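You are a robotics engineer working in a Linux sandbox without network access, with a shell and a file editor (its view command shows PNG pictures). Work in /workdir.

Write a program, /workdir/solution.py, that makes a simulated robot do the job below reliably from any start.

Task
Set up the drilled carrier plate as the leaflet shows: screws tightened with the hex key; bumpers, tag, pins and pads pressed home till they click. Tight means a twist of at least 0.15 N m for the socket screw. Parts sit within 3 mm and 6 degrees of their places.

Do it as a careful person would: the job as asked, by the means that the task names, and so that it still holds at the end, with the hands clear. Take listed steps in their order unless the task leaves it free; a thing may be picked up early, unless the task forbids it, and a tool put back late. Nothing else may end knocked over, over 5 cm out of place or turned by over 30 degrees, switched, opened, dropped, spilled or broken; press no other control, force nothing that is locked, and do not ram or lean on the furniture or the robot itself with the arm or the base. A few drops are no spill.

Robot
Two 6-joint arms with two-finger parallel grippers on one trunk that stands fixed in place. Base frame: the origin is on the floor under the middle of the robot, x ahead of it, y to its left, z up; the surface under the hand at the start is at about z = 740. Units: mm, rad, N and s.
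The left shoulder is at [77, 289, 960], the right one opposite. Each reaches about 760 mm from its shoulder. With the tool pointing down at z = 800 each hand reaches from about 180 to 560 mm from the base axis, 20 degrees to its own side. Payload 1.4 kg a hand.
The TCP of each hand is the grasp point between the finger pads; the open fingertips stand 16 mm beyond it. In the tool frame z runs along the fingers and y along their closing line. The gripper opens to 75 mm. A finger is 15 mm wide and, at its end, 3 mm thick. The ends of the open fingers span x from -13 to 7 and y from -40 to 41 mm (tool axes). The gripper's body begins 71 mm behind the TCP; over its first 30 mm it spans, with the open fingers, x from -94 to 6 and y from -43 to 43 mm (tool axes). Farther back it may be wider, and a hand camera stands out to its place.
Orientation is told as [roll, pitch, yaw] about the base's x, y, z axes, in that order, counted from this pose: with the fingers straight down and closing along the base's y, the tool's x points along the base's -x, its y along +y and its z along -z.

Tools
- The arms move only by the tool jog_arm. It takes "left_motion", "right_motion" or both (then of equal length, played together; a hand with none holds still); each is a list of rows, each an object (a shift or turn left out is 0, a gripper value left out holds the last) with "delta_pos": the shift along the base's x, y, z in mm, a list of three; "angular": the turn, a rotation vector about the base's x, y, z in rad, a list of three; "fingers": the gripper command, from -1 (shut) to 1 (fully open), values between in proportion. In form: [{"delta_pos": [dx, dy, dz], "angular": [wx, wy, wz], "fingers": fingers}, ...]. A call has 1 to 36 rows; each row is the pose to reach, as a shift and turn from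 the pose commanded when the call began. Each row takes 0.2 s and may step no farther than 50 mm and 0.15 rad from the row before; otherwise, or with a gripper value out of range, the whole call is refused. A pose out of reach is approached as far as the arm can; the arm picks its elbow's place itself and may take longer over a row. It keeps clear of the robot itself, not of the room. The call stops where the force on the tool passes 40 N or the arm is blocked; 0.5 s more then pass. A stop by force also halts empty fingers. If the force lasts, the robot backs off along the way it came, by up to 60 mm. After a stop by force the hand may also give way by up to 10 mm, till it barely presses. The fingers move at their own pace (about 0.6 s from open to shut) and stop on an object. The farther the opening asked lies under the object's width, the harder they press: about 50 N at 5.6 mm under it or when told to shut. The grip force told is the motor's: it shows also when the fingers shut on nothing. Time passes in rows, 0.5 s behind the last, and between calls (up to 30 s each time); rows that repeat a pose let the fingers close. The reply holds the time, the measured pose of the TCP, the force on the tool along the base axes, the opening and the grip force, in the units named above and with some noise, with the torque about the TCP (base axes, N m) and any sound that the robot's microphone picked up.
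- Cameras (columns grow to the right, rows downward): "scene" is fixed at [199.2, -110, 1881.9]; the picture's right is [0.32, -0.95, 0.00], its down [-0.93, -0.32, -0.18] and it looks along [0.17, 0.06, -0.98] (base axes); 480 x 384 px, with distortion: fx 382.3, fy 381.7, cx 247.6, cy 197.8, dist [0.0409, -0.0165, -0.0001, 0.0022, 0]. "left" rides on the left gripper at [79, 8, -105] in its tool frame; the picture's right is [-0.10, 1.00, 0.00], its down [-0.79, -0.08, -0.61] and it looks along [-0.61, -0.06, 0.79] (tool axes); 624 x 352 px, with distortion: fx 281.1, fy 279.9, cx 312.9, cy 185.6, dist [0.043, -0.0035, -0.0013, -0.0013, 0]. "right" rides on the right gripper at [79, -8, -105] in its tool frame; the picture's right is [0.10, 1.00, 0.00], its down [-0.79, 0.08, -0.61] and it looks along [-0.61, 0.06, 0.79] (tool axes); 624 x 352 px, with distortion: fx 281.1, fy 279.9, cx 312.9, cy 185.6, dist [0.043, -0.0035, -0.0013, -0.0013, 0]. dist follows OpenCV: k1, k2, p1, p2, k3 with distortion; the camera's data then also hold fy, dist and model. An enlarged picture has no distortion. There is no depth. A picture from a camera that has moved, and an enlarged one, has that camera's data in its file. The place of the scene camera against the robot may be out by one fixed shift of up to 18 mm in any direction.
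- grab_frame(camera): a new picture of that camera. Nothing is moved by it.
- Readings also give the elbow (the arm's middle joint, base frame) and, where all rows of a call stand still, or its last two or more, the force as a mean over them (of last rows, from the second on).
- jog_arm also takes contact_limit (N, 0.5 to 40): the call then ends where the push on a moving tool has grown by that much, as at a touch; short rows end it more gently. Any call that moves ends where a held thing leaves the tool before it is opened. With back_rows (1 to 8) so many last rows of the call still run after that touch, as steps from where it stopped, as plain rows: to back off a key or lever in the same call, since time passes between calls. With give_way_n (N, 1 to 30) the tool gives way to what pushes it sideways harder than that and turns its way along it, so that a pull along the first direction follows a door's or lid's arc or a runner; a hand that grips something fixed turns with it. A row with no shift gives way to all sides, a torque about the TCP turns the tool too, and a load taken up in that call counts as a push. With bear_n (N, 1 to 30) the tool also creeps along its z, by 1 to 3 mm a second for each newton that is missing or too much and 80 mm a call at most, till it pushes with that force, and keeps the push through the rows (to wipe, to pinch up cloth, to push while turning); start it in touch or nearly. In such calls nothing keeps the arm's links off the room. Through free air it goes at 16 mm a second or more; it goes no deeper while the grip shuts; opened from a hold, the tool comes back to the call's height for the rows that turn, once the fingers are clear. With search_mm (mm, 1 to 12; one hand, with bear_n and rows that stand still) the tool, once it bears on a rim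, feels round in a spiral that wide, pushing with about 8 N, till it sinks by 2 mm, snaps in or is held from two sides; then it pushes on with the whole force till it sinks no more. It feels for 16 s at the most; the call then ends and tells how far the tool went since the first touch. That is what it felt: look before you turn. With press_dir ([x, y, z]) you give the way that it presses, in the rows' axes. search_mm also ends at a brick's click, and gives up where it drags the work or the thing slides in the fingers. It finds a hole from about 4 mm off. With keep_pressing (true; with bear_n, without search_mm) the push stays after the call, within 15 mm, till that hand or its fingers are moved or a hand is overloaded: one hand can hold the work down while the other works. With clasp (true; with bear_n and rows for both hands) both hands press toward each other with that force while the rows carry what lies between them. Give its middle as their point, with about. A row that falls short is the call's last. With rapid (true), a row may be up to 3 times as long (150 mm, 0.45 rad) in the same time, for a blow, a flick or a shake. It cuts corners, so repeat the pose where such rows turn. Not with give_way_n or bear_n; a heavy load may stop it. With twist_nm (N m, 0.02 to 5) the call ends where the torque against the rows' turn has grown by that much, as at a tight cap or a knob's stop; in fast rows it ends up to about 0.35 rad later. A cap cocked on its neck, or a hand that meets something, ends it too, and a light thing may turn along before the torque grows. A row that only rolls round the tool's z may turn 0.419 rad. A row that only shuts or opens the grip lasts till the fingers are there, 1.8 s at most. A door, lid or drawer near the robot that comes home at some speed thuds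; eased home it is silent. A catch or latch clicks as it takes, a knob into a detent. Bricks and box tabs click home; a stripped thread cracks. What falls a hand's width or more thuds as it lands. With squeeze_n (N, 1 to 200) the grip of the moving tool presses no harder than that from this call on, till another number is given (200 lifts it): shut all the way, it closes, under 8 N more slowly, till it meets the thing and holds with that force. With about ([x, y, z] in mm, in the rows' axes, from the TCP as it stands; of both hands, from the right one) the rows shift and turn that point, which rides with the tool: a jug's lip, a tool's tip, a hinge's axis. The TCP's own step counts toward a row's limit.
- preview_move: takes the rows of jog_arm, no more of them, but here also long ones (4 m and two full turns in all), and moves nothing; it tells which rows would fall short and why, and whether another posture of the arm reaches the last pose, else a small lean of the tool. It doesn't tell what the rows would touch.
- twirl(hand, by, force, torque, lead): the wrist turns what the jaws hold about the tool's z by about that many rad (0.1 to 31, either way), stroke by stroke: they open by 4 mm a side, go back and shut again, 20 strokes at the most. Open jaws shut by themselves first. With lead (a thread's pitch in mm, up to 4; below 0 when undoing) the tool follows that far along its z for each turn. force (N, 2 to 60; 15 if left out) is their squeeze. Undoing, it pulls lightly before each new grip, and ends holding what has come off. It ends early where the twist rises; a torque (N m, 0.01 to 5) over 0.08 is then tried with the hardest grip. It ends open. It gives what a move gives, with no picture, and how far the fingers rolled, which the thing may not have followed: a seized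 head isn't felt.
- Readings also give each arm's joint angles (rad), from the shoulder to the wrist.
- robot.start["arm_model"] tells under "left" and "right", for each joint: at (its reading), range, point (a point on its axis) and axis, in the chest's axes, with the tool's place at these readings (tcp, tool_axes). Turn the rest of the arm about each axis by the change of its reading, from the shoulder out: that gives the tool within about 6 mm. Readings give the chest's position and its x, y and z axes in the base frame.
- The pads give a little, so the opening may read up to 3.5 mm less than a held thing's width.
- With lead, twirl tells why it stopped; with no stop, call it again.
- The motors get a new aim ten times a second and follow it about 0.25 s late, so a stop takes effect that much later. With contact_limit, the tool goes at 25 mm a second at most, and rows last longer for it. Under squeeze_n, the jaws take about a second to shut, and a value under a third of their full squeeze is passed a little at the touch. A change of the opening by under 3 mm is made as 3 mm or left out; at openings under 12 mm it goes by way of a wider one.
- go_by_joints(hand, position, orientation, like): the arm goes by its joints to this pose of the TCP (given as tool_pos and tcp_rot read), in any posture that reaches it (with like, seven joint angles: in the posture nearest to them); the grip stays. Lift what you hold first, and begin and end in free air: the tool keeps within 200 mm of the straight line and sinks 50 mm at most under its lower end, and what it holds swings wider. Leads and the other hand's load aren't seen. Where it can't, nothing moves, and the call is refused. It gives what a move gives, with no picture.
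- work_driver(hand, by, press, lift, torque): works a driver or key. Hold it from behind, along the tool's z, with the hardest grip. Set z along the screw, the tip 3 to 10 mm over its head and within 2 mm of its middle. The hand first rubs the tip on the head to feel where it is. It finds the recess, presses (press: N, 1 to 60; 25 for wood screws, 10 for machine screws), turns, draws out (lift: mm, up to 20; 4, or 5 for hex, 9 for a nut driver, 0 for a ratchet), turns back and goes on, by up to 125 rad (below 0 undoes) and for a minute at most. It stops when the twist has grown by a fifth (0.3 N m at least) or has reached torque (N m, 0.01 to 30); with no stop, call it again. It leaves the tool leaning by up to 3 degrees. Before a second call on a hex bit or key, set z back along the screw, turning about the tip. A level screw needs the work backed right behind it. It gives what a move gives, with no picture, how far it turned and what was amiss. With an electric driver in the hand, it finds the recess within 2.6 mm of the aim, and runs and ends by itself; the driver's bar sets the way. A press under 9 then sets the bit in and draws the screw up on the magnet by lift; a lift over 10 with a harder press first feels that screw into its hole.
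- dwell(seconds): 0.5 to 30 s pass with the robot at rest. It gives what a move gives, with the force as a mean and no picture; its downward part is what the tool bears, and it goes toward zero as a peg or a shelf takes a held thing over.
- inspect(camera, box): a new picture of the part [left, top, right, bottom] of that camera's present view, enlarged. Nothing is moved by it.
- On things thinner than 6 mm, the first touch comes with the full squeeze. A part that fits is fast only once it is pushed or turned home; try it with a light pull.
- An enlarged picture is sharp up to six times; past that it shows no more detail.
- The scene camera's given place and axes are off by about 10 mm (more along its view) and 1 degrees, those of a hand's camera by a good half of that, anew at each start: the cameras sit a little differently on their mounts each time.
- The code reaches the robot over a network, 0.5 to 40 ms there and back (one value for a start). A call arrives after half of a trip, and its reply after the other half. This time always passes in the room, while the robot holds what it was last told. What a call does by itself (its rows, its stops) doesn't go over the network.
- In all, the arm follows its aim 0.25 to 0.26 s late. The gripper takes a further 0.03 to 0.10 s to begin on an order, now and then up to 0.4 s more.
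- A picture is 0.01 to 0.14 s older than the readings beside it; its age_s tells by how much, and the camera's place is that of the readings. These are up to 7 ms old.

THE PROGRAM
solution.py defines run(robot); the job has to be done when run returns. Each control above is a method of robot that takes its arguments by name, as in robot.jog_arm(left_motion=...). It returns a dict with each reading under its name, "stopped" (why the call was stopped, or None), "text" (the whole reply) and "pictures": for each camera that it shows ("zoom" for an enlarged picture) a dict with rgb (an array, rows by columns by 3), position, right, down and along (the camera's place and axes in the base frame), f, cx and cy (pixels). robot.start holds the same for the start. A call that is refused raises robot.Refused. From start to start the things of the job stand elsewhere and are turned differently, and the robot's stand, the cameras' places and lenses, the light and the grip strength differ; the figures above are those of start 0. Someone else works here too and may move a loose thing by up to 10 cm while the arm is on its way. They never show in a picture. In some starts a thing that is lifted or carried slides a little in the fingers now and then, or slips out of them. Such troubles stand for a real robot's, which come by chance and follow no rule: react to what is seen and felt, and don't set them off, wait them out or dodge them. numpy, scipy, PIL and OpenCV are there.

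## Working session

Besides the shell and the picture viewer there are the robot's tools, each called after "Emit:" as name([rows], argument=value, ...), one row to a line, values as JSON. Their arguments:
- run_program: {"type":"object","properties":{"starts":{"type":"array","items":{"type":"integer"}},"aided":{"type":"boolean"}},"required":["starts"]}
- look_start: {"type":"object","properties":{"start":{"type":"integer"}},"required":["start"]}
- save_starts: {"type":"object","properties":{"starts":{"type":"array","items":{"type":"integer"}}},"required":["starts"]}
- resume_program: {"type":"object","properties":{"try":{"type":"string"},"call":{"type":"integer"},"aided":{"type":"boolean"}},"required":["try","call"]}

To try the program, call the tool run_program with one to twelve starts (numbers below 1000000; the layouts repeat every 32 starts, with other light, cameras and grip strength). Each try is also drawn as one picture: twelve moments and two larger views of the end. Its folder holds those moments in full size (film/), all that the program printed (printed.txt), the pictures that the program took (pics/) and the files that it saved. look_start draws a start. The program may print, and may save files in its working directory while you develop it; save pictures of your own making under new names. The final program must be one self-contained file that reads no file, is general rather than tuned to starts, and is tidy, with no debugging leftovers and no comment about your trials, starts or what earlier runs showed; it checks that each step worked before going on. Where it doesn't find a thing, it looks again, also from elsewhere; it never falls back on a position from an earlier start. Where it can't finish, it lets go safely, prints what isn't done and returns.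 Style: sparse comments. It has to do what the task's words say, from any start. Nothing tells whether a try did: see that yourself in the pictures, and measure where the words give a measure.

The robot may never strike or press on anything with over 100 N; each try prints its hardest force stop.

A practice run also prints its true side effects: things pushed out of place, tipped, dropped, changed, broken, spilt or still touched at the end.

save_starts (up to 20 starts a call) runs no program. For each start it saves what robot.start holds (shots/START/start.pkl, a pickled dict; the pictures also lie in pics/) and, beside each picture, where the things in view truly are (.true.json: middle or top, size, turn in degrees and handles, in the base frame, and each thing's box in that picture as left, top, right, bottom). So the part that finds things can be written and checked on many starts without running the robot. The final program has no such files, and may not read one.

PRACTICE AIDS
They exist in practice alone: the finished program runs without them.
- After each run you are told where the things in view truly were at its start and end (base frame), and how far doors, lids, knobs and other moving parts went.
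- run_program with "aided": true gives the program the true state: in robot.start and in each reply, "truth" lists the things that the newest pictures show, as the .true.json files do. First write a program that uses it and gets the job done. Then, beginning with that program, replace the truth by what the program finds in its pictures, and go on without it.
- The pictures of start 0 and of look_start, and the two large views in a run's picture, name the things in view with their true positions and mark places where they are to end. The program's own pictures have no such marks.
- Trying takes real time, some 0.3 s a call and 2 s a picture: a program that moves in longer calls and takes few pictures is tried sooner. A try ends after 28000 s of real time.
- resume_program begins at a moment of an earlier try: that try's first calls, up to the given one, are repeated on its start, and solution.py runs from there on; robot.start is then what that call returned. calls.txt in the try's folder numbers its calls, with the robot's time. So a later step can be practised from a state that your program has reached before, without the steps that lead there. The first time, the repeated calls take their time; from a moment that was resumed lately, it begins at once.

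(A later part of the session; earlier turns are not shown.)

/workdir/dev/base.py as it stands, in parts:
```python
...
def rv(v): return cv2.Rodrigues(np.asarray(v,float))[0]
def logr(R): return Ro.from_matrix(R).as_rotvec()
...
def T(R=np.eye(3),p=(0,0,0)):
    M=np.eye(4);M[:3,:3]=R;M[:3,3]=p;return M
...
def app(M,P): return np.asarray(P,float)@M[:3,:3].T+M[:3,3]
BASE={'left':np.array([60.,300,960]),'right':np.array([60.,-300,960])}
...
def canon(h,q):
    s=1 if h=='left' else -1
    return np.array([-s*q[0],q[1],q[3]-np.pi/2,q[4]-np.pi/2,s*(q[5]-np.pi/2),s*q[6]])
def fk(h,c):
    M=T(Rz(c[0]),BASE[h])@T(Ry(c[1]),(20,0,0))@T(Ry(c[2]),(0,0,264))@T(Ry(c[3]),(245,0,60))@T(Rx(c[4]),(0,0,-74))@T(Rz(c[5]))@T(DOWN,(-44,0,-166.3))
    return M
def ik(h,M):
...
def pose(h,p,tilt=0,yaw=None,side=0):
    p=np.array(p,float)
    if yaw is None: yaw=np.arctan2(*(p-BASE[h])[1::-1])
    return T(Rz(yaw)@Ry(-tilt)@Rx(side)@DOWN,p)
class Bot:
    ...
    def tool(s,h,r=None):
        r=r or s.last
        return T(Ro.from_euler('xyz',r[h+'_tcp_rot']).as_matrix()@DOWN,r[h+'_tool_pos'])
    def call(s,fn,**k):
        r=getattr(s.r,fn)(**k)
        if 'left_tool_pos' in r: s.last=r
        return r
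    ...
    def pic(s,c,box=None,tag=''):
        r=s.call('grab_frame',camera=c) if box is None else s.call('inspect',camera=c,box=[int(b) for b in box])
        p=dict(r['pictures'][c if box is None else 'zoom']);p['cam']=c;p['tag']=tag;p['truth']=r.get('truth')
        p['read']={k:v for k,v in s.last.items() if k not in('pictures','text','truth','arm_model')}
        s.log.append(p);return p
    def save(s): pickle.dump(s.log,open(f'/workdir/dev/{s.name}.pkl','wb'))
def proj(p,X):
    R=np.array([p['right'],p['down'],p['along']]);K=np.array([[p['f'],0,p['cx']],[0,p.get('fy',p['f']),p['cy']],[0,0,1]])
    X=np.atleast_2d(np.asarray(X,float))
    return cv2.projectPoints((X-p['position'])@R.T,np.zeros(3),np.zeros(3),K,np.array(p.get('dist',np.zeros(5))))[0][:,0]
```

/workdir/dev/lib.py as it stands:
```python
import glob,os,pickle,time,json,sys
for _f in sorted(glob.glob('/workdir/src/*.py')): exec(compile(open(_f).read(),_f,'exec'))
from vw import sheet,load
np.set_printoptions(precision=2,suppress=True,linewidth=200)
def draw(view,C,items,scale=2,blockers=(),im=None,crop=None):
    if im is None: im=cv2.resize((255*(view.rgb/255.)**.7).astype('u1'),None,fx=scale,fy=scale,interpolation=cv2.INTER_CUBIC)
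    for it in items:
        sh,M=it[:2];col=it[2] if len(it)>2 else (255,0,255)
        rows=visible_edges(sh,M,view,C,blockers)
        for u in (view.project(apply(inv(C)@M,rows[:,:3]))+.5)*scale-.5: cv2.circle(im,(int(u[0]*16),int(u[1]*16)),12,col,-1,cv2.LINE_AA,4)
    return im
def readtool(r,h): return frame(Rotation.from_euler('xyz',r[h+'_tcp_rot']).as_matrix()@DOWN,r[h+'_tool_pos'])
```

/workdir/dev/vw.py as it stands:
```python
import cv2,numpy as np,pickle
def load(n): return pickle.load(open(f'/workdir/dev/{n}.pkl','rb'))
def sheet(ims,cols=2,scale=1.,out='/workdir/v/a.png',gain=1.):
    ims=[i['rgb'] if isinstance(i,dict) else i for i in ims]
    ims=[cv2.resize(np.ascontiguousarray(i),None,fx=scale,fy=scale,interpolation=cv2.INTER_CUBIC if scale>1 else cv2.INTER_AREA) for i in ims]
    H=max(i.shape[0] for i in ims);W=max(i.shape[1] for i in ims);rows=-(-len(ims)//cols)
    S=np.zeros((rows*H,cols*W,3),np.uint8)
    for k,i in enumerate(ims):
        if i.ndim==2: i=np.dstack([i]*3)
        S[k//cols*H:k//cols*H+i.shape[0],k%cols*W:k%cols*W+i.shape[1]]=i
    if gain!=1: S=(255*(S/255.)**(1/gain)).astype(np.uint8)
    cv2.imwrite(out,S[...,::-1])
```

View /workdir/v/a.png

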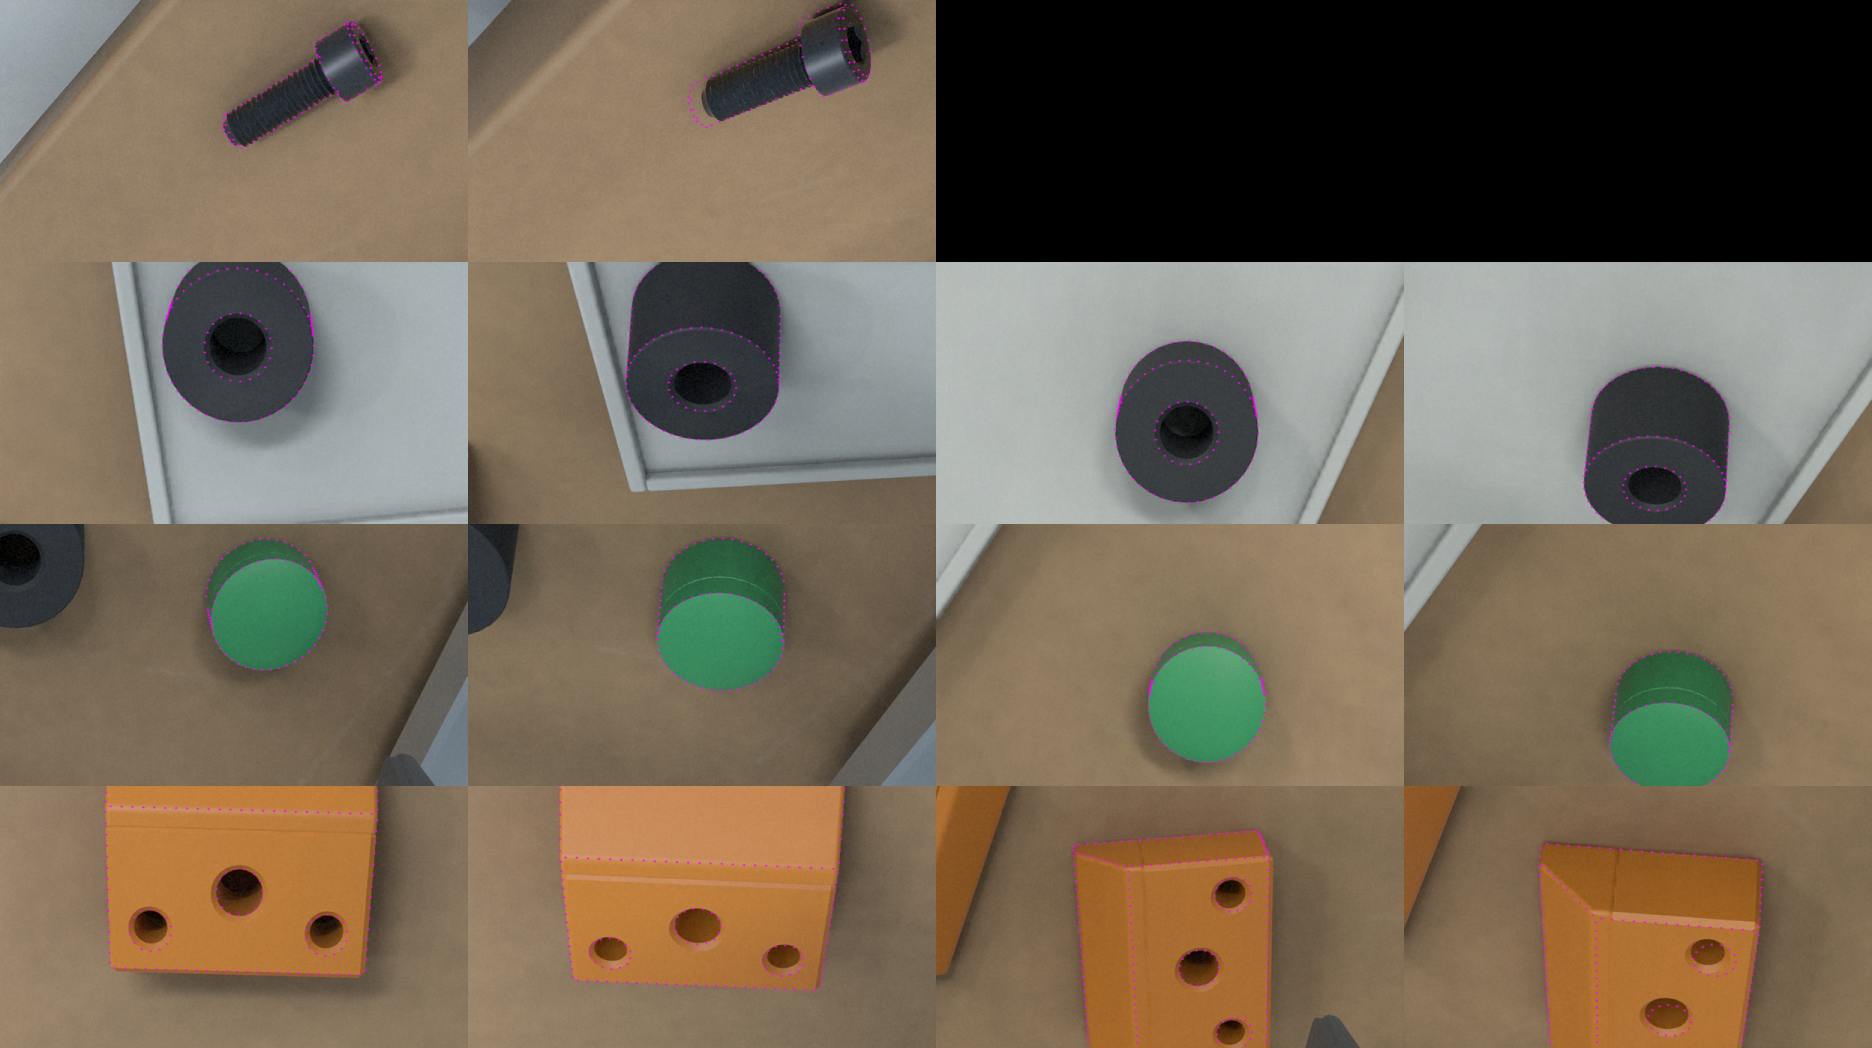

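```bash
cd /workdir
cd dev; cat > t6.py <<'E'
from base import *
np.set_printoptions(precision=1,suppress=True,linewidth=200)
for n in (1,2):
    rec=pickle.load(open(f'ex3_{n}.pkl','rb'))
    k=0
    for h,tag,C,M,q,F,t,st in rec:
        c=ik(h,C)[0];q=canon(h,q)
        if tag=='big': k+=1;q0=c.copy()
        if n==1 and k in(2,) or tag=='big': print(n,h,tag,(c-q0)*1000,(q-c)*1000,(ik(h,M)[0]-c)*1000,F)
E
python t6.py; cat t2.py; cat ../runs/*start1/calls.txt | head -5 | cut -c1-600; python -c "
import pickle;s=pickle.load(open('/workdir/shots/1/start.pkl','rb'));print(s['text'])"
```

```text
1 left big [0. 0. 0. 0. 0. 0.] [ 0.2  1.3 -7.1  8.1  2.2 -5. ] [ -0.2   1.9 -10.1  10.2   2.   -4.6] [-5.7, 2.2, -0.9]
1 left big [0. 0. 0. 0. 0. 0.] [-1.1 -4.5  3.8 -0.9  2.2 -3. ] [-2.2 -4.9  3.9 -1.   0.8 -2.6] [-6.4, 1.2, -1.1]
1 left wait [0. 0. 0. 0. 0. 0.] [-3.1 -6.5  3.8 -0.9  2.2 -3. ] [-2.4 -6.9  5.7 -2.8  1.8 -2.4] [-2.2, 0.7, 0.1]
1 left wait [0. 0. 0. 0. 0. 0.] [-1.1 -6.5  3.8 -0.9  2.2 -3. ] [-2.2 -6.3  4.2 -1.9  1.7 -2.6] [-1.2, 1.1, -0.7]
1 left ramp [4. 4. 4. 8. 8. 8.] [-0.1 -4.5 -7.2  1.1 -5.8 -5. ] [-0.6 -4.1 -9.4  2.5 -6.  -3.9] [0.7, -0.5, 0.2]
1 left ramp [ 8.  8.  8. 16. 16. 16.] [ -2.1   5.5 -16.2   5.1  -6.8  -6. ] [ -1.1   4.4 -16.    5.6  -9.3  -7.8] [2.0, -2.4, 0.7]
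1 left ramp [12. 12. 12. 24. 24. 24.] [-6.1 -0.5 -8.2  1.1 -2.8 -3. ] [ -5.6   0.8 -10.4   1.9  -3.4  -4.2] [7.7, -1.7, 2.0]
1 left ramp [16. 16. 16. 32. 32. 32.] [-3.1 -1.5 -4.2  3.1 -5.8 -4. ] [-3.8 -3.6  0.1  1.1 -4.7 -4.4] [-3.5, 1.6, -0.3]
1 left ramp [20. 20. 20. 40. 40. 40.] [-2.1 -5.5 -4.2 -4.9 -6.8 -2. ] [-1.2 -6.8 -1.7 -4.6 -7.6 -1.9] [3.5, -1.6, 1.7]
1 left ramp [24. 24. 24. 48. 48. 48.] [-1.1 -2.5  5.8 -3.9 -4.8 -4. ] [-1.6 -5.  10.4 -7.9 -5.4 -3.4] [-8.5, 2.1, -0.2]
1 left ramp [28. 28. 28. 56. 56. 56.] [-1.1 -4.5 -2.2 -0.9 -6.8 -5. ] [-1.9 -4.1 -2.6 -1.3 -6.  -6.3] [-0.9, -0.3, 0.7]
1 left ramp [24. 24. 24. 48. 48. 48.] [  0.9   2.5 -10.2   5.1  -0.8  -1. ] [ 0.1  2.  -9.2  5.  -0.6 -1.3] [-9.4, 2.4, -0.9]
1 left ramp [20. 20. 20. 40. 40. 40.] [ 0.9  3.5 -4.2  6.1  0.2  4. ] [ 1.6  4.8 -6.4  6.9 -0.4  3.3] [2.3, -0.4, 0.1]
1 left ramp [16. 16. 16. 32. 32. 32.] [ 1.9  9.5 -9.2 10.1  3.2  5. ] [ 1.8  6.2 -3.2  6.   3.8  5.3] [-7.6, 2.0, -1.8]
1 left ramp [12. 12. 12. 24. 24. 24.] [  1.9  14.5 -24.2  17.1   5.2   7. ] [  1.9  14.1 -21.1  14.7   7.1   7.4] [-3.5, 0.6, -1.7]
1 left ramp [ 8.  8.  8. 16. 16. 16.] [  0.9  15.5 -18.2  18.1   5.2   3. ] [  1.5  18.1 -22.8  20.1   6.    2.8] [-8.1, 3.1, -2.0]
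1 left ramp [4. 4. 4. 8. 8. 8.] [  2.9  12.5 -14.2  12.1   4.2   6. ] [  2.9  14.3 -17.6  13.4   3.6   6.6] [2.1, 0.4, -0.1]
1 left ramp [0. 0. 0. 0. 0. 0.] [ 1.9 13.5 -7.2  4.1  5.2  0. ] [ 2.4 11.6 -3.6  1.   4.8 -0.4] [3.2, -0.5, 1.0]
1 left ramp [-4. -4. -4. -8. -8. -8.] [  5.9  15.5 -20.2  15.1   3.2   1. ] [  6.5  14.6 -19.9  14.3   2.2   0.3] [7.9, -1.9, 0.8]
1 left ramp [ -8.  -8.  -8. -16. -16. -16.] [ 0.9 10.5 -6.2  4.1  5.2  2. ] [ 1.7  8.2 -2.7  1.6  5.2  2.8] [4.3, -1.0, 0.6]
1 left ramp [-12. -12. -12. -24. -24. -24.] [  3.9  11.5 -16.2  12.1  -0.8   1. ] [  3.6  14.8 -21.4  16.    0.4   2.2] [2.0, -0.5, 0.7]
1 left ramp [-16. -16. -16. -32. -32. -32.] [ 5.9  6.5 -3.2  5.1  0.2 -3. ] [ 5.3  6.4 -3.3  5.6  2.  -4.2] [6.0, -2.1, 1.0]
1 left ramp [-20. -20. -20. -40. -40. -40.] [ 2.9  5.5  5.8 -2.9  8.2  2. ] [ 4.   4.   9.  -4.2  7.1  1.8] [4.8, -0.6, 0.1]
1 left ramp [-24. -24. -24. -48. -48. -48.] [ 4.9  2.5  4.8 -3.9 -0.8 -1. ] [ 4.5  3.   5.5 -3.9  0.3  0.4] [8.1, -2.6, -0.1]
1 left ramp [-28. -28. -28. -56. -56. -56.] [  1.9   6.5 -10.2   9.1   5.2   2. ] [ 2.3  3.9 -5.4  6.3  5.5  2.3] [6.1, -1.1, 1.1]
1 left ramp [-24. -24. -24. -48. -48. -48.] [-0.1  2.5 -7.2  7.1 -4.8  1. ] [  0.7   5.8 -13.8  11.7  -3.3   1.1] [-3.1, 0.9, -0.4]
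1 left ramp [-20. -20. -20. -40. -40. -40.] [-2.1 -3.5  5.8 -4.9  0.2 -5. ] [-2.5 -4.3  8.4 -4.8 -0.6 -5.3] [-8.1, 1.7, -1.1]
1 left ramp [-16. -16. -16. -32. -32. -32.] [-1.1 -4.5  7.8 -7.9 -4.8 -5. ] [-1.7 -3.1  5.8 -7.8 -4.5 -5.7] [-7.8, 1.6, -2.1]
1 left ramp [-12. -12. -12. -24. -24. -24.] [-1.1 -4.5 11.8 -8.9 -5.8 -9. ] [ -2.1  -6.7  14.6 -10.2  -6.2  -9.3] [0.4, -0.4, -0.2]
1 left ramp [ -8.  -8.  -8. -16. -16. -16.] [-4.1 -8.5 11.8 -5.9 -2.8 -5. ] [-3.2 -8.3 11.3 -5.7 -3.6 -4.2] [4.0, -1.4, 1.1]
1 left ramp [-4. -4. -4. -8. -8. -8.] [-1.1 -9.5  7.8 -3.9 -5.8 -8. ] [-1.1 -8.6  5.2 -3.5 -4.7 -7.1] [3.2, -0.7, 0.2]
1 left ramp [0. 0. 0. 0. 0. 0.] [-1.1 -9.5 13.8 -7.9 -8.8 -5. ] [-0.9 -7.5  8.9 -5.3 -7.3 -4.7] [-9.1, 2.0, -1.9]
1 left dither [ 5.9  8.9  3.2 -8.2  7.3 -5. ] [-2.   0.6  5.6 -6.7  1.9  0. ] [-2.6  1.4  2.3 -4.7  1.9 -0.8] [7.1, -2.3, 0.1]
1 left dither [  8.8 -10.7   9.1  -0.2 -12.5  -3.1] [  0.2  10.2 -30.3  18.3   0.7  -1.9] [ -1.    7.3 -25.3  13.8   1.9  -2.1] [-2.7, 0.8, 0.2]
1 left dither [  0.5   2.7  -9.8 -11.1   2.   -4.7] [-1.6 -7.2  8.6 -3.8  0.2 -0.3] [-1.6 -6.   5.  -1.8  0.7  0.2] [-2.3, 0.4, -0.6]
1 left dither [  2.4   7.6 -16.5   2.5  12.2  -3. ] [-2.4 -0.1 -4.7  3.6 -0.  -0. ] [-1.8 -1.5 -0.7  1.5  0.2 -0.2] [-0.7, 0.2, 0.0]
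1 left dither [ -8.1   7.5   2.5   9.   -3.5 -14.8] [-1.9  7.  -2.7  0.1 -3.3 -1.2] [-2.   8.7 -6.8  2.1 -4.  -1.5] [2.0, -1.0, -0.3]
1 left dither [ -1.1  -4.5   7.8   1.9 -16.3 -12. ] [ -2.    8.9 -10.9   7.2  -2.5  -0. ] [ -1.6   8.  -11.    8.   -3.8  -1.1] [-1.9, 1.5, -1.7]
1 left dither [ 8.8  6.8 -6.4 -0.   4.5  4.7] [ 0.1  7.7 -8.8  6.1 -1.3 -4.7] [ 0.4  7.4 -8.3  5.5 -2.6 -4.9] [-0.7, 0.3, -0.8]
1 left dither [  8.8   2.6  -0.9  -2.6  10.6 -22.5] [-1.8 -0.1  9.8 -7.3 -5.4 -3.5] [-0.3  1.2  6.9 -5.4 -6.3 -4.1] [7.7, -1.6, 0.4]
1 right big [0. 0. 0. 0. 0. 0.] [-5.7 -3.5 -5.6  5.5  1.8  2. ] [-4.6 -3.7 -4.3  4.   2.   2.9] [0.7, -0.2, 0.9]
2 left big [0. 0. 0. 0. 0. 0.] [ -4.8   5.3 -13.1  11.1   2.2   5. ] [ -4.1   6.2 -13.2  12.    2.    4.3] [-6.3, 2.5, -1.2]
2 left big [0. 0. 0. 0. 0. 0.] [-5.1  0.5 -8.2  9.1  0.2  2. ] [ -3.8   2.8 -11.6  11.8  -1.7   0.6] [-4.4, 1.8, -0.6]
2 right big [0. 0. 0. 0. 0. 0.] [-5.7 -8.5  5.4 -0.5  3.8  2. ] [-5.9 -8.8  5.4 -0.6  4.   2.2] [-1.2, 0.1, -0.3]
from lib import *
import base
out=pickle.load(open('t1.pkl','rb'))
def grav(h,c):
    # lever arms (m) of lumped masses about each joint
    Ms=[frame(rz(c[0]),base.BASE[h])]
    for R,p in ((ry(c[1]),(20,0,0)),(ry(c[2]),(0,0,264)),(ry(c[3]),(245,0,60)),(rx(c[4]),(0,0,-74)),(rz(c[5]),(0,0,0))): Ms.append(Ms[-1]@frame(R,p))
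    ax=[2,1,1,1,0,2];mass=[(1,1.47,(0,0,132)),(2,.98,(122,0,54)),(3,.47,(0,0,-55)),(4,.4,(0,0,-5)),(5,.6,(0,0,-80))]
    return np.array([sum(np.cross(apply(Ms[k],p)-Ms[j][:3,3],[0,0,-9.81e-3*m])@Ms[j][:3,ax[j]] for k,m,p in mass if k>=j) for j in range(6)])
for h in ('left','right'):
  D=[(base.ik(h,t)[0],t,C,told) for hh,t,C,s,told in out if hh==h and s>.58]
  X0=inv(D[0][1])@D[0][3]
  for mode in ('off','off+flex','off+flex+base'):
    def res(x):
        r=[]
        for c,t,C,told in D:
            M=twist(np.r_[x[18:21],0,0,0])@base.fk(h,c+x[:6]+x[12:18]*grav(h,c))@X0@twist(x[6:12])
            e=untwist(inv(t)@inv(inv(t)@M@inv(X0)@np.eye(4)) @inv(t)@C@inv(X0)) if 0 else untwist(X0@inv(M)@C@inv(X0))
            r+=list(e[:3]/.5)+list(e[3:]/.003)
        return np.r_[r,x[:6]/.04,x[6:9]/5,x[9:12]/.01,x[12:18]/(.005 if 'flex' in mode else 1e-7),x[18:]/(4 if 'base' in mode else 1e-4)]
    r=least_squares(res,np.zeros(21),x_scale='jac');e=r.fun[:-21].reshape(-1,6)*[.5,.5,.5,.172,.172,.172]
    print(h,mode,'rms',e.std(0),'off',np.degrees(r.x[:6]),'cam',r.x[6:9],np.degrees(r.x[9:12]),'flex',r.x[12:18]*1000,r.x[18:])
  print(e[:6]);print(grav(h,D[0][0]))
1 4.5 s jog_arm
2 5.3 s jog_arm
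3 7.8 s jog_arm
4 8.5 s jog_arm
5 9.2 s jog_arm
t: 0.0
left_tool_pos: [284.1, 426.1, 966.4]
left_tcp_rot: [0.019, 0.007, 0.004]
left_wrist_force: [0.1, -0.1, 0.2]
left_torque: [0.01, 0.02, -0.01]
left_grip_width: 74.9
left_finger_force: 0.1
left_joint angles: [-0.428, 0.093, 0.0, 1.784, 1.264, 1.592, -0.426]
left_elbow: [100.0, 318.0, 1223.1]
right_tool_pos: [232.7, -495.2, 1024.2]
right_tcp_rot: [-0.014, -0.007, -0.004]
right_wrist_force: [0.1, 0.9, 0.2]
right_torque: [0.02, 0.0, -0.04]
right_grip_width: 74.9
right_finger_force: 0.0
right_joint angles: [-0.731, 0.073, 0.0, 1.573, 1.482, 1.576, -0.728]
right_elbow: [88.9, -326.0, 1222.9]
chest position: [0.0, -0.1, 959.9]
chest axes: [[1.0, 0.0004, 0.0], [-0.0004, 1.0, 0.0], [0.0, 0.0, 1.0]]
```

```bash
cd /workdir; python - <<'E'
import pickle,numpy as np
np.set_printoptions(precision=1,suppress=True)
P=pickle.load(open('dev/plates.pkl','rb'))
print(type(P)); 
for k in (P if isinstance(P,dict) else range(len(P))):
    M=P[k]
    print(k,M[:3,3] if getattr(M,'shape',0)==(4,4) else M, round(float(np.degrees(np.arctan2(M[1,0],M[0,0]))),1))
E
cat dev/t3.py; cat dev/cal0.py; cat dev/fing.py
```

```text
<class 'dict'>
0 [451.7  51.9 763.9] -0.1
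1 [503.6 -49.5 762. ] 0.0
2 [503.4  50.6 764.8] -0.3
3 [503.1   0.9 763.4] 0.1
4 [452.4   4.8 764.4] -0.0
5 [552.2  99.8 764.7] -0.0
6 [401.4 103.1 762.9] 0.1
7 [501.9 151.7 762.2] -0.1
8 [552.8 103.8 762.6] 0.3
9 [401.1  52.7 762.8] -0.0
10 [403.  100.3 763.1] -0.0
11 [553.5  51.6 762.6] 0.1
12 [450.6   3.7 764.8] -0.0
13 [500.4  52.5 764.3] 0.0
14 [502.5  51.  762.4] 0.0
15 [502.7 101.1 762.6] -0.1
16 [501.1 102.1 763.7] -0.0
17 [500.7  51.7 763.9] -0.1
18 [403.3 149.  762.4] 0.2
19 [453.3 100.8 762.7] -0.0
20 [451.8 101.8 762.7] -0.1
21 [503.7  50.5 762.9] -0.3
22 [501.8  52.4 763.3] -0.0
23 [503.6   7.1 763.2] 0.7
24 [ 174.5 -148.8  764. ] -10.0
25 [452.9  51.6 762.3] -0.1
26 [501.4  53.7 762.7] -0.1
27 [403.  150.3 763. ] -0.2
28 [452.9   6.7 764.3] 0.3
29 [385.1  55.1 764. ] -12.1
30 [452.1  49.  763.7] 0.1
31 [451.8  52.2 763.4] -0.2
from lib import *
import cal0
res={}
for s in range(32):
    c,r=cal0.truecam(s);v=View(c);C=v.told
    im=cal0.rect(c,c,764,(470,80),0,(800,600),.5).astype('f4')+5
    red=((im[...,0]/im[...,1]>1.5)&(im[...,2]/im[...,1]>.8)).astype('f4')
    grey=((im[...,2]/im[...,0]>1.02)&(im[...,2]/im[...,0]<1.7)&(im[...,1]>60)).astype('f4')
    best=None
    for yaw in np.arange(-.4,.41,.02):
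        K=np.zeros((150,200),'f4');G=K.copy()
        def px(P): P=P@rz(yaw)[:2,:2].T;return np.round(np.c_[100-P[:,1]/2,75-P[:,0]/2]).astype('i4')
        cv2.fillPoly(K,[px(STRIPE)],1);cv2.fillPoly(G,[px(box(-75,88,-152,152,0,0)[::2,:2])],1)
        S=cv2.filter2D(red,-1,K/K.sum())+.6*cv2.filter2D(grey,-1,G/G.sum())
        i=np.unravel_index(S.argmax(),S.shape)
        if best is None or S[i]>best[0]: best=(S[i],470+300-2*i[0],80+400-2*i[1],yaw)
    f=fit(PLATE,frame(rz(best[3]),(best[1],best[2],764)),[(v,C)],[6,20,2,.002,.002,.03]);P=f.pose
    res[s]=P
    rr=lambda p:[round(norm((apply(P,(*p,0))-(60,300*g,0))[:2])) for g in (1,-1)]
    print(s,round(f.score,2),P[:3,3].round(),round(np.degrees(heading(P[:,0]))),'scrL',rr((0,129)),'scrR',rr((0,-129)),'A',rr((48,80)),'C',rr((48,-80)),'studs',rr((70,134)),rr((70,-134)))
pickle.dump(res,open('plates.pkl','wb'))
from vw import *
from base import *
import json
from scipy.optimize import least_squares
def truecam(s,c='scene'):
    d=pickle.load(open(f'../shots/{s}/start.pkl','rb'));p=d['pictures'][c]
    Ts=[t for t in json.load(open(f'../shots/{s}/pics/000_{c}.true.json'))['things'] if 'box' in t and t['tilt']==0 and t['name'] in('rest pad','corner bumper','round data tag','short rest post','tall rest post','thin locating pin')]
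    X=np.array([t['centre'] for t in Ts]);b=np.array([t['box'] for t in Ts]);u=(b[:,:2]+b[:,2:])/2
    R0=np.array([p['right'],p['down'],p['along']])
    def cam(x):
        R=R0@rv(x[:3]);return dict(p,right=R[0],down=R[1],along=R[2],position=p['position']+x[3:])
    r=least_squares(lambda x:np.r_[(proj(cam(x),X)-u).ravel()/.4,x[:3]/.02,x[3:]/12],np.zeros(6),loss='soft_l1',x_scale=[.01]*3+[10]*3)
    return cam(r.x),r
def rect(p,c,z,org,yaw,size,res):
    q=dict(p,**{k:c[k] for k in('right','down','along','position')})
    v,u=np.mgrid[:int(size[1]*res),:int(size[0]*res)];a=(u+.5)/res-size[0]/2;bb=size[1]/2-(v+.5)/res
    X=np.stack([org[0]+bb*np.cos(yaw)+a*np.sin(yaw),org[1]+bb*np.sin(yaw)-a*np.cos(yaw),0*a+z],-1)
    Xc=(X-q['position'])@np.array([q['right'],q['down'],q['along']]).T
    x=Xc[...,:2]/Xc[...,2:]
    if 'dist' in q:
        k=q['dist'];r2=(x**2).sum(-1,keepdims=True);x=x*(1+k[0]*r2+k[1]*r2*r2)
    return cv2.remap(p['rgb'],(x[...,0]*q['f']+q['cx']).astype('f4'),(x[...,1]*q.get('fy',q['f'])+q['cy']).astype('f4'),cv2.INTER_CUBIC)
if __name__=='__main__':
    c,r=truecam(0);print(r.x,r.fun.round(1))
    L=load('ex1');im=rect(L[6],c,764,(445,55),0,(310,210),6)
    for g in range(-150,151,10):
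        k=6 if g%50 else 20
        cv2.line(im,(int((g+155)*6),0),(int((g+155)*6),k),(255,255,0));cv2.line(im,(0,int((105-g)*6)),(k,int((105-g)*6)),(255,255,0))
    sheet([im],1,1,gain=1.6)
from cal0 import *
c,_=truecam(0)
G=[p for p in load('ex2_0') if p['tag']=='g']
def rect2(p,M,org,ex,ey,size,res):
    v,u=np.mgrid[:int(size[1]*res),:int(size[0]*res)]
    X=app(M,np.array(org)+(u/res)[...,None]*ex+(v/res)[...,None]*ey)
    Xc=(X-c['position'])@np.array([c['right'],c['down'],c['along']]).T;x=Xc[...,:2]/Xc[...,2:]
    im=cv2.remap(p['rgb'],(x[...,0]*p['f']+p['cx']).astype('f4'),(x[...,1]*p['f']+p['cy']).astype('f4'),cv2.INTER_CUBIC)
    o=im.copy()
    for g in range(0,400,20): cv2.line(o,(int(g*res),0),(int(g*res),2000),(255,255,0));cv2.line(o,(0,int(g*res)),(2000,int(g*res)),(255,255,0))
    return cv2.addWeighted(im,.85,o,.15,0)
def tool(p): r=p['read'];return T(Ro.from_euler('xyz',r['left_tcp_rot']).as_matrix()@DOWN,r['left_tool_pos'])
ex,ey,ez=np.eye(3)
print(tool(G[7]), inv(tool(G[7]))@np.r_[c['position'],1],inv(tool(G[1]))@np.r_[c['position'],1])
sheet([rect2(G[7],tool(G[7]),(-100,0,-100),ex,ez,(140,140),6),rect2(G[6],tool(G[6]),(-120,0,-240),ex,ez,(280,280),3),rect2(G[3],tool(G[3]),(0,-80,-100),ey,ez,(140,140),6),rect2(G[0],tool(G[0]),(-20,-140,-240),ey,ez,(280,280),3)],2,1,gain=1.7)
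```

```bash
cd /workdir; cat > solution.py <<'E'
import sys,os; sys.path.insert(0,'/workdir/dev')
from base import *
def run(robot):
    n=os.getcwd().split('start')[-1]
    b=Bot(robot,'ex4_'+n);P=pickle.load(open('/workdir/dev/plates.pkl','rb'))[int(n)%32]
    rng=np.random.default_rng(int(n));rec=[]
    C={h:b.tool(h) for h in BASE}
    def go(h,Ms,tag,g=None,goal=None,**k):
        rows=[dict(delta_pos=(M[:3,3]-C[h][:3,3]).tolist(),angular=logr(M[:3,:3]@C[h][:3,:3].T).tolist()) for M in Ms]
        if g is not None:
            for r in rows: r['fingers']=g
        r=b.call('jog_arm',**{h+'_motion':rows},**k);C[h]=Ms[-1]
        rec.append(dict(h=h,tag=tag,C=C[h],M=b.tool(h),F=r[h+'_wrist_force'],Tq=r[h+'_torque'],t=r['t'],st=r['stopped'],goal=goal,text=r['text'],w=r[h+'_grip_width']))
    def big(h,M,g=None,n=14):
        c0=ik(h,C[h])[0];c1=ik(h,M)[0]
        go(h,[fk(h,c0+(c1-c0)*i/n) for i in range(1,n+1)]+[M]*2,'big',g,M)
    def up(M,z): return T(p=(0,0,z))@M
    def fix(Cm,goal,M,k): return T(rv(k*logr(goal[:3,:3]@M[:3,:3].T))@Cm[:3,:3],Cm[:3,3]+k*(goal[:3,3]-M[:3,3]))
    h='left'
    for hh,p in (('right',[260,-480,980]),('left',[280,480,980])):
        big(hh,pose(hh,p),1)
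        for g in (1,0,-.6,-1):
            go(hh,[C[hh]]*5,'grip',g);q=b.pic(hh,tag='f')
            w=b.last[hh+'_grip_width']
            for s in ((-1,1) if g>-.5 else (0,)):
                c=proj(q,app(b.tool(hh),[0,s*(w/2+3),-4]))[0]
                b.pic(hh,[c[0]-80,c[1]-45,c[0]+80,c[1]+45],tag='f z')
    for dx,tilt in ((-60,0.),(0,.35),(40,.6)):
        base=pose(h,app(P,[dx,60,90]),tilt);big(h,base,1)
        if ik(h,base)[1]>505: continue
        for k in range(3):
            goal=T(p=rng.normal(0,6,3))@base
            go(h,[goal]*2,'A0',None,goal)
            for i in range(5): go(h,[fix(C[h],goal,b.tool(h),.6)]*2,'A',None,goal)
        for k in range(2):
            goal=T(p=rng.normal(0,6,3))@base;c=goal
            for i in range(4):
                go(h,[up(c,z) for z in (12,12,9,6,4,2,0,0,0)],'B',None,goal);c=fix(c,goal,b.tool(h),1)
        for k in range(2):
            goal=T(p=rng.normal(0,6,3))@base;c=goal
            for i in range(4):
                go(h,[T(p=a*(c[:3,0]+c[:3,1]))@up(c,a) for a in (3,3,-2.5,-2.5,2,2,-1.5,-1.5,1,1,-.5,0,0,0)],'C',None,goal);c=fix(c,goal,b.tool(h),.8)
    for p,tilt in (([-25,60,30],0.),([15,70,30],.5)):
        M=pose(h,app(P,p),tilt)
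        if ik(h,M)[1]>510: M=pose(h,app(P,p),tilt+.25)
        big(h,up(M,60),-1);b.pic(h,tag='touch');big(h,up(M,10),-1,5);b.pic(h,tag='touch')
        for i in range(30):
            go(h,[up(C[h],-2)]*2,'press')
            F=np.array(rec[-1]['F'])
            if i%2: b.pic(h,tag='touch')
            if rec[-1]['st'] or F[2]>27: break
        big(h,up(M,10),-1,5)
        go(h,[up(M,-5*i) for i in range(-1,9)],'limit',contact_limit=5)
        C[h]=b.tool(h);go(h,[C[h]]*3,'zero');go(h,[up(C[h],10)]*3,'up10')
        go(h,[C[h]]*15,'bear',bear_n=15,press_dir=[0,0,-1]);C[h]=b.tool(h);go(h,[C[h]]*3,'zero');go(h,[up(C[h],10)]*3,'up10')
        go(h,[up(C[h],30)]*3,'up30')
    b.save();pickle.dump(rec,open(f'/workdir/dev/ex4r_{n}.pkl','wb'))
E
```

```text
(no output)
```

Emit:
run_program(starts=[0,6,19])

```text
start 0: the program ran to its end; ended at 304 s after 238 calls; force stops 0; side effects: none; picture: runs/008_start0/film.png
truly, at the start (base frame, mm): tall rest post middle [414.0, 237.0, 776.0], turned -124.0 degrees; tall rest post middle [291.0, 165.0, 776.0], turned 169.0 degrees; short rest post middle [289.0, 355.0, 766.0], turned 116.0 degrees; short rest post middle [275.0, 302.0, 766.0], turned -35.0 degrees; end guide middle [464.0, -449.0, 749.0], turned -19.0 degrees; end guide middle [655.0, -388.0, 749.0], turned 153.0 degrees; rest pad middle [597.0, -49.0, 747.0], turned 4.0 degrees; rest pad middle [496.0, -141.0, 747.0], turned 92.0 degrees; rest pad middle [340.0, -182.0, 755.0], turned 68.0 degrees; rest pad middle [280.0, -227.0, 747.0], turned -113.0 degrees; thin locating pin middle [407.0, 338.0, 792.0], turned -89.0 degrees; thick locating pin middle [350.0, 500.0, 752.0], turned 113.0 degrees; round data tag middle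 [442.0, 457.0, 751.0], turned 156.0 degrees; corner bumper middle [413.0, -359.0, 757.0], turned 11.0 degrees; corner bumper middle [498.0, -195.0, 749.0], turned 140.0 degrees; corner bumper middle [572.0, -209.0, 749.0], turned -111.0 degrees
truly, at the end (base frame, mm): tall rest post middle [291.0, 165.0, 776.0], turned 169.0 degrees; short rest post middle [275.0, 302.0, 766.0], turned -35.0 degrees; end guide middle [464.0, -449.0, 749.0], turned -19.0 degrees; end guide middle [655.0, -388.0, 749.0], turned 153.0 degrees; rest pad middle [597.0, -49.0, 747.0], turned 4.0 degrees; rest pad middle [496.0, -141.0, 747.0], turned 92.0 degrees; rest pad middle [340.0, -182.0, 755.0], turned 68.0 degrees; rest pad middle [280.0, -227.0, 747.0], turned -113.0 degrees; thin locating pin middle [407.0, 338.0, 792.0], turned -89.0 degrees; thick locating pin middle [350.0, 500.0, 752.0], turned 113.0 degrees; round data tag middle [442.0, 457.0, 751.0], turned 156.0 degrees; corner bumper middle [413.0, -359.0, 757.0], turned 11.0 degrees; corner bumper middle [498.0, -195.0, 749.0], turned 140.0 degrees; corner bumper middle [572.0, -209.0, 749.0], turned -111.0 degrees; corner bumper middle [279.0, -86.0, 749.0], turned 45.0 degrees; socket screw middle [271.0, 113.0, 745.0], turned -166.0 degrees

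start 6: the program ran to its end; ended at 291 s after 222 calls; force stops 0; side effects: none; picture: runs/008_start6/film.png
truly, at the start (base frame, mm): tall rest post middle [342.0, 475.0, 776.0], turned 178.0 degrees; tall rest post middle [253.0, 222.0, 776.0], turned -108.0 degrees; short rest post middle [571.0, 260.0, 766.0], turned -168.0 degrees; short rest post middle [466.0, 361.0, 766.0], turned 89.0 degrees; end guide middle [540.0, -204.0, 749.0], turned 171.0 degrees; end guide middle [545.0, -62.0, 749.0], turned 24.0 degrees; rest pad middle [453.0, -159.0, 747.0], turned -120.0 degrees; rest pad middle [558.0, -345.0, 747.0], turned 113.0 degrees; rest pad middle [244.0, -271.0, 747.0], turned -131.0 degrees; rest pad middle [226.0, -114.0, 747.0], turned -81.0 degrees; thin locating pin middle [347.0, 359.0, 792.0], turned -88.0 degrees; thick locating pin middle [436.0, 508.0, 752.0], turned 7.0 degrees; round data tag middle [323.0, 528.0, 751.0], turned -136.0 degrees; corner bumper middle [472.0, -108.0, 749.0], turned -54.0 degrees; corner bumper middle [268.0, -32.0, 749.0], turned 32.0 degrees; corner bumper middle [533.0, 187.0, 749.0], turned 70.0 degrees
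truly, at the end (base frame, mm): tall rest post middle [253.0, 222.0, 776.0], turned -108.0 degrees; short rest post middle [571.0, 260.0, 766.0], turned -168.0 degrees; short rest post middle [466.0, 361.0, 766.0], turned 89.0 degrees; end guide middle [540.0, -204.0, 749.0], turned 171.0 degrees; end guide middle [545.0, -62.0, 749.0], turned 24.0 degrees; rest pad middle [453.0, -159.0, 747.0], turned -120.0 degrees; rest pad middle [558.0, -345.0, 747.0], turned 113.0 degrees; rest pad middle [244.0, -271.0, 747.0], turned -131.0 degrees; rest pad middle [226.0, -114.0, 747.0], turned -81.0 degrees; thick locating pin middle [436.0, 508.0, 752.0], turned 7.0 degrees; corner bumper middle [472.0, -108.0, 749.0], turned -54.0 degrees; corner bumper middle [268.0, -32.0, 749.0], turned 32.0 degrees; corner bumper middle [533.0, 187.0, 749.0], turned 70.0 degrees; corner bumper middle [384.0, -239.0, 757.0], turned 125.0 degrees; socket screw middle [537.0, 316.0, 745.0], turned 48.0 degrees; socket screw middle [229.0, 61.0, 745.0], turned -177.0 degrees

start 19: the program ran to its end; ended at 308 s after 249 calls; force stops 0; side effects: setup plate is still touched; picture: runs/008_start19/film.png
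truly, at the start (base frame, mm): tall rest post middle [302.0, 434.0, 776.0], turned 11.0 degrees; tall rest post middle [299.0, 367.0, 776.0], turned -23.0 degrees; short rest post middle [371.0, 471.0, 766.0], turned -161.0 degrees; short rest post middle [329.0, 236.0, 766.0], turned -153.0 degrees; end guide middle [611.0, 1.0, 749.0], turned -170.0 degrees; end guide middle [279.0, -108.0, 749.0], turned -1.0 degrees; rest pad middle [548.0, -98.0, 747.0], turned 114.0 degrees; rest pad middle [306.0, 59.0, 747.0], turned 147.0 degrees; rest pad middle [416.0, -404.0, 747.0], turned 96.0 degrees; rest pad middle [419.0, -197.0, 755.0], turned 151.0 degrees; thin locating pin middle [410.0, 351.0, 792.0], turned -90.0 degrees; thick locating pin middle [469.0, 576.0, 752.0], turned 4.0 degrees; round data tag middle [584.0, 231.0, 751.0], turned -111.0 degrees; corner bumper middle [290.0, -215.0, 749.0], turned -95.0 degrees; corner bumper middle [346.0, -236.0, 757.0], turned -164.0 degrees; corner bumper middle [704.0, -246.0, 749.0], turned -2.0 degrees
truly, at the end (base frame, mm): tall rest post middle [302.0, 434.0, 776.0], turned 11.0 degrees; short rest post middle [371.0, 471.0, 766.0], turned -161.0 degrees; end guide middle [611.0, 1.0, 749.0], turned -170.0 degrees; end guide middle [279.0, -108.0, 749.0], turned -1.0 degrees; rest pad middle [548.0, -98.0, 747.0], turned 114.0 degrees; rest pad middle [306.0, 59.0, 747.0], turned 147.0 degrees; rest pad middle [416.0, -404.0, 747.0], turned 96.0 degrees; rest pad middle [419.0, -197.0, 755.0], turned 151.0 degrees; thin locating pin middle [410.0, 351.0, 792.0], turned -90.0 degrees; thick locating pin middle [469.0, 576.0, 752.0], turned 4.0 degrees; round data tag middle [584.0, 231.0, 751.0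], turned -111.0 degrees; corner bumper middle [290.0, -215.0, 749.0], turned -95.0 degrees; corner bumper middle [531.0, -257.0, 749.0], turned 14.0 degrees; corner bumper middle [346.0, -236.0, 757.0], turned -164.0 degrees; corner bumper middle [704.0, -246.0, 749.0], turned -2.0 degrees; drilled carrier plate middle [450.0, 100.0, 760.0], turned -90.0 degrees
```

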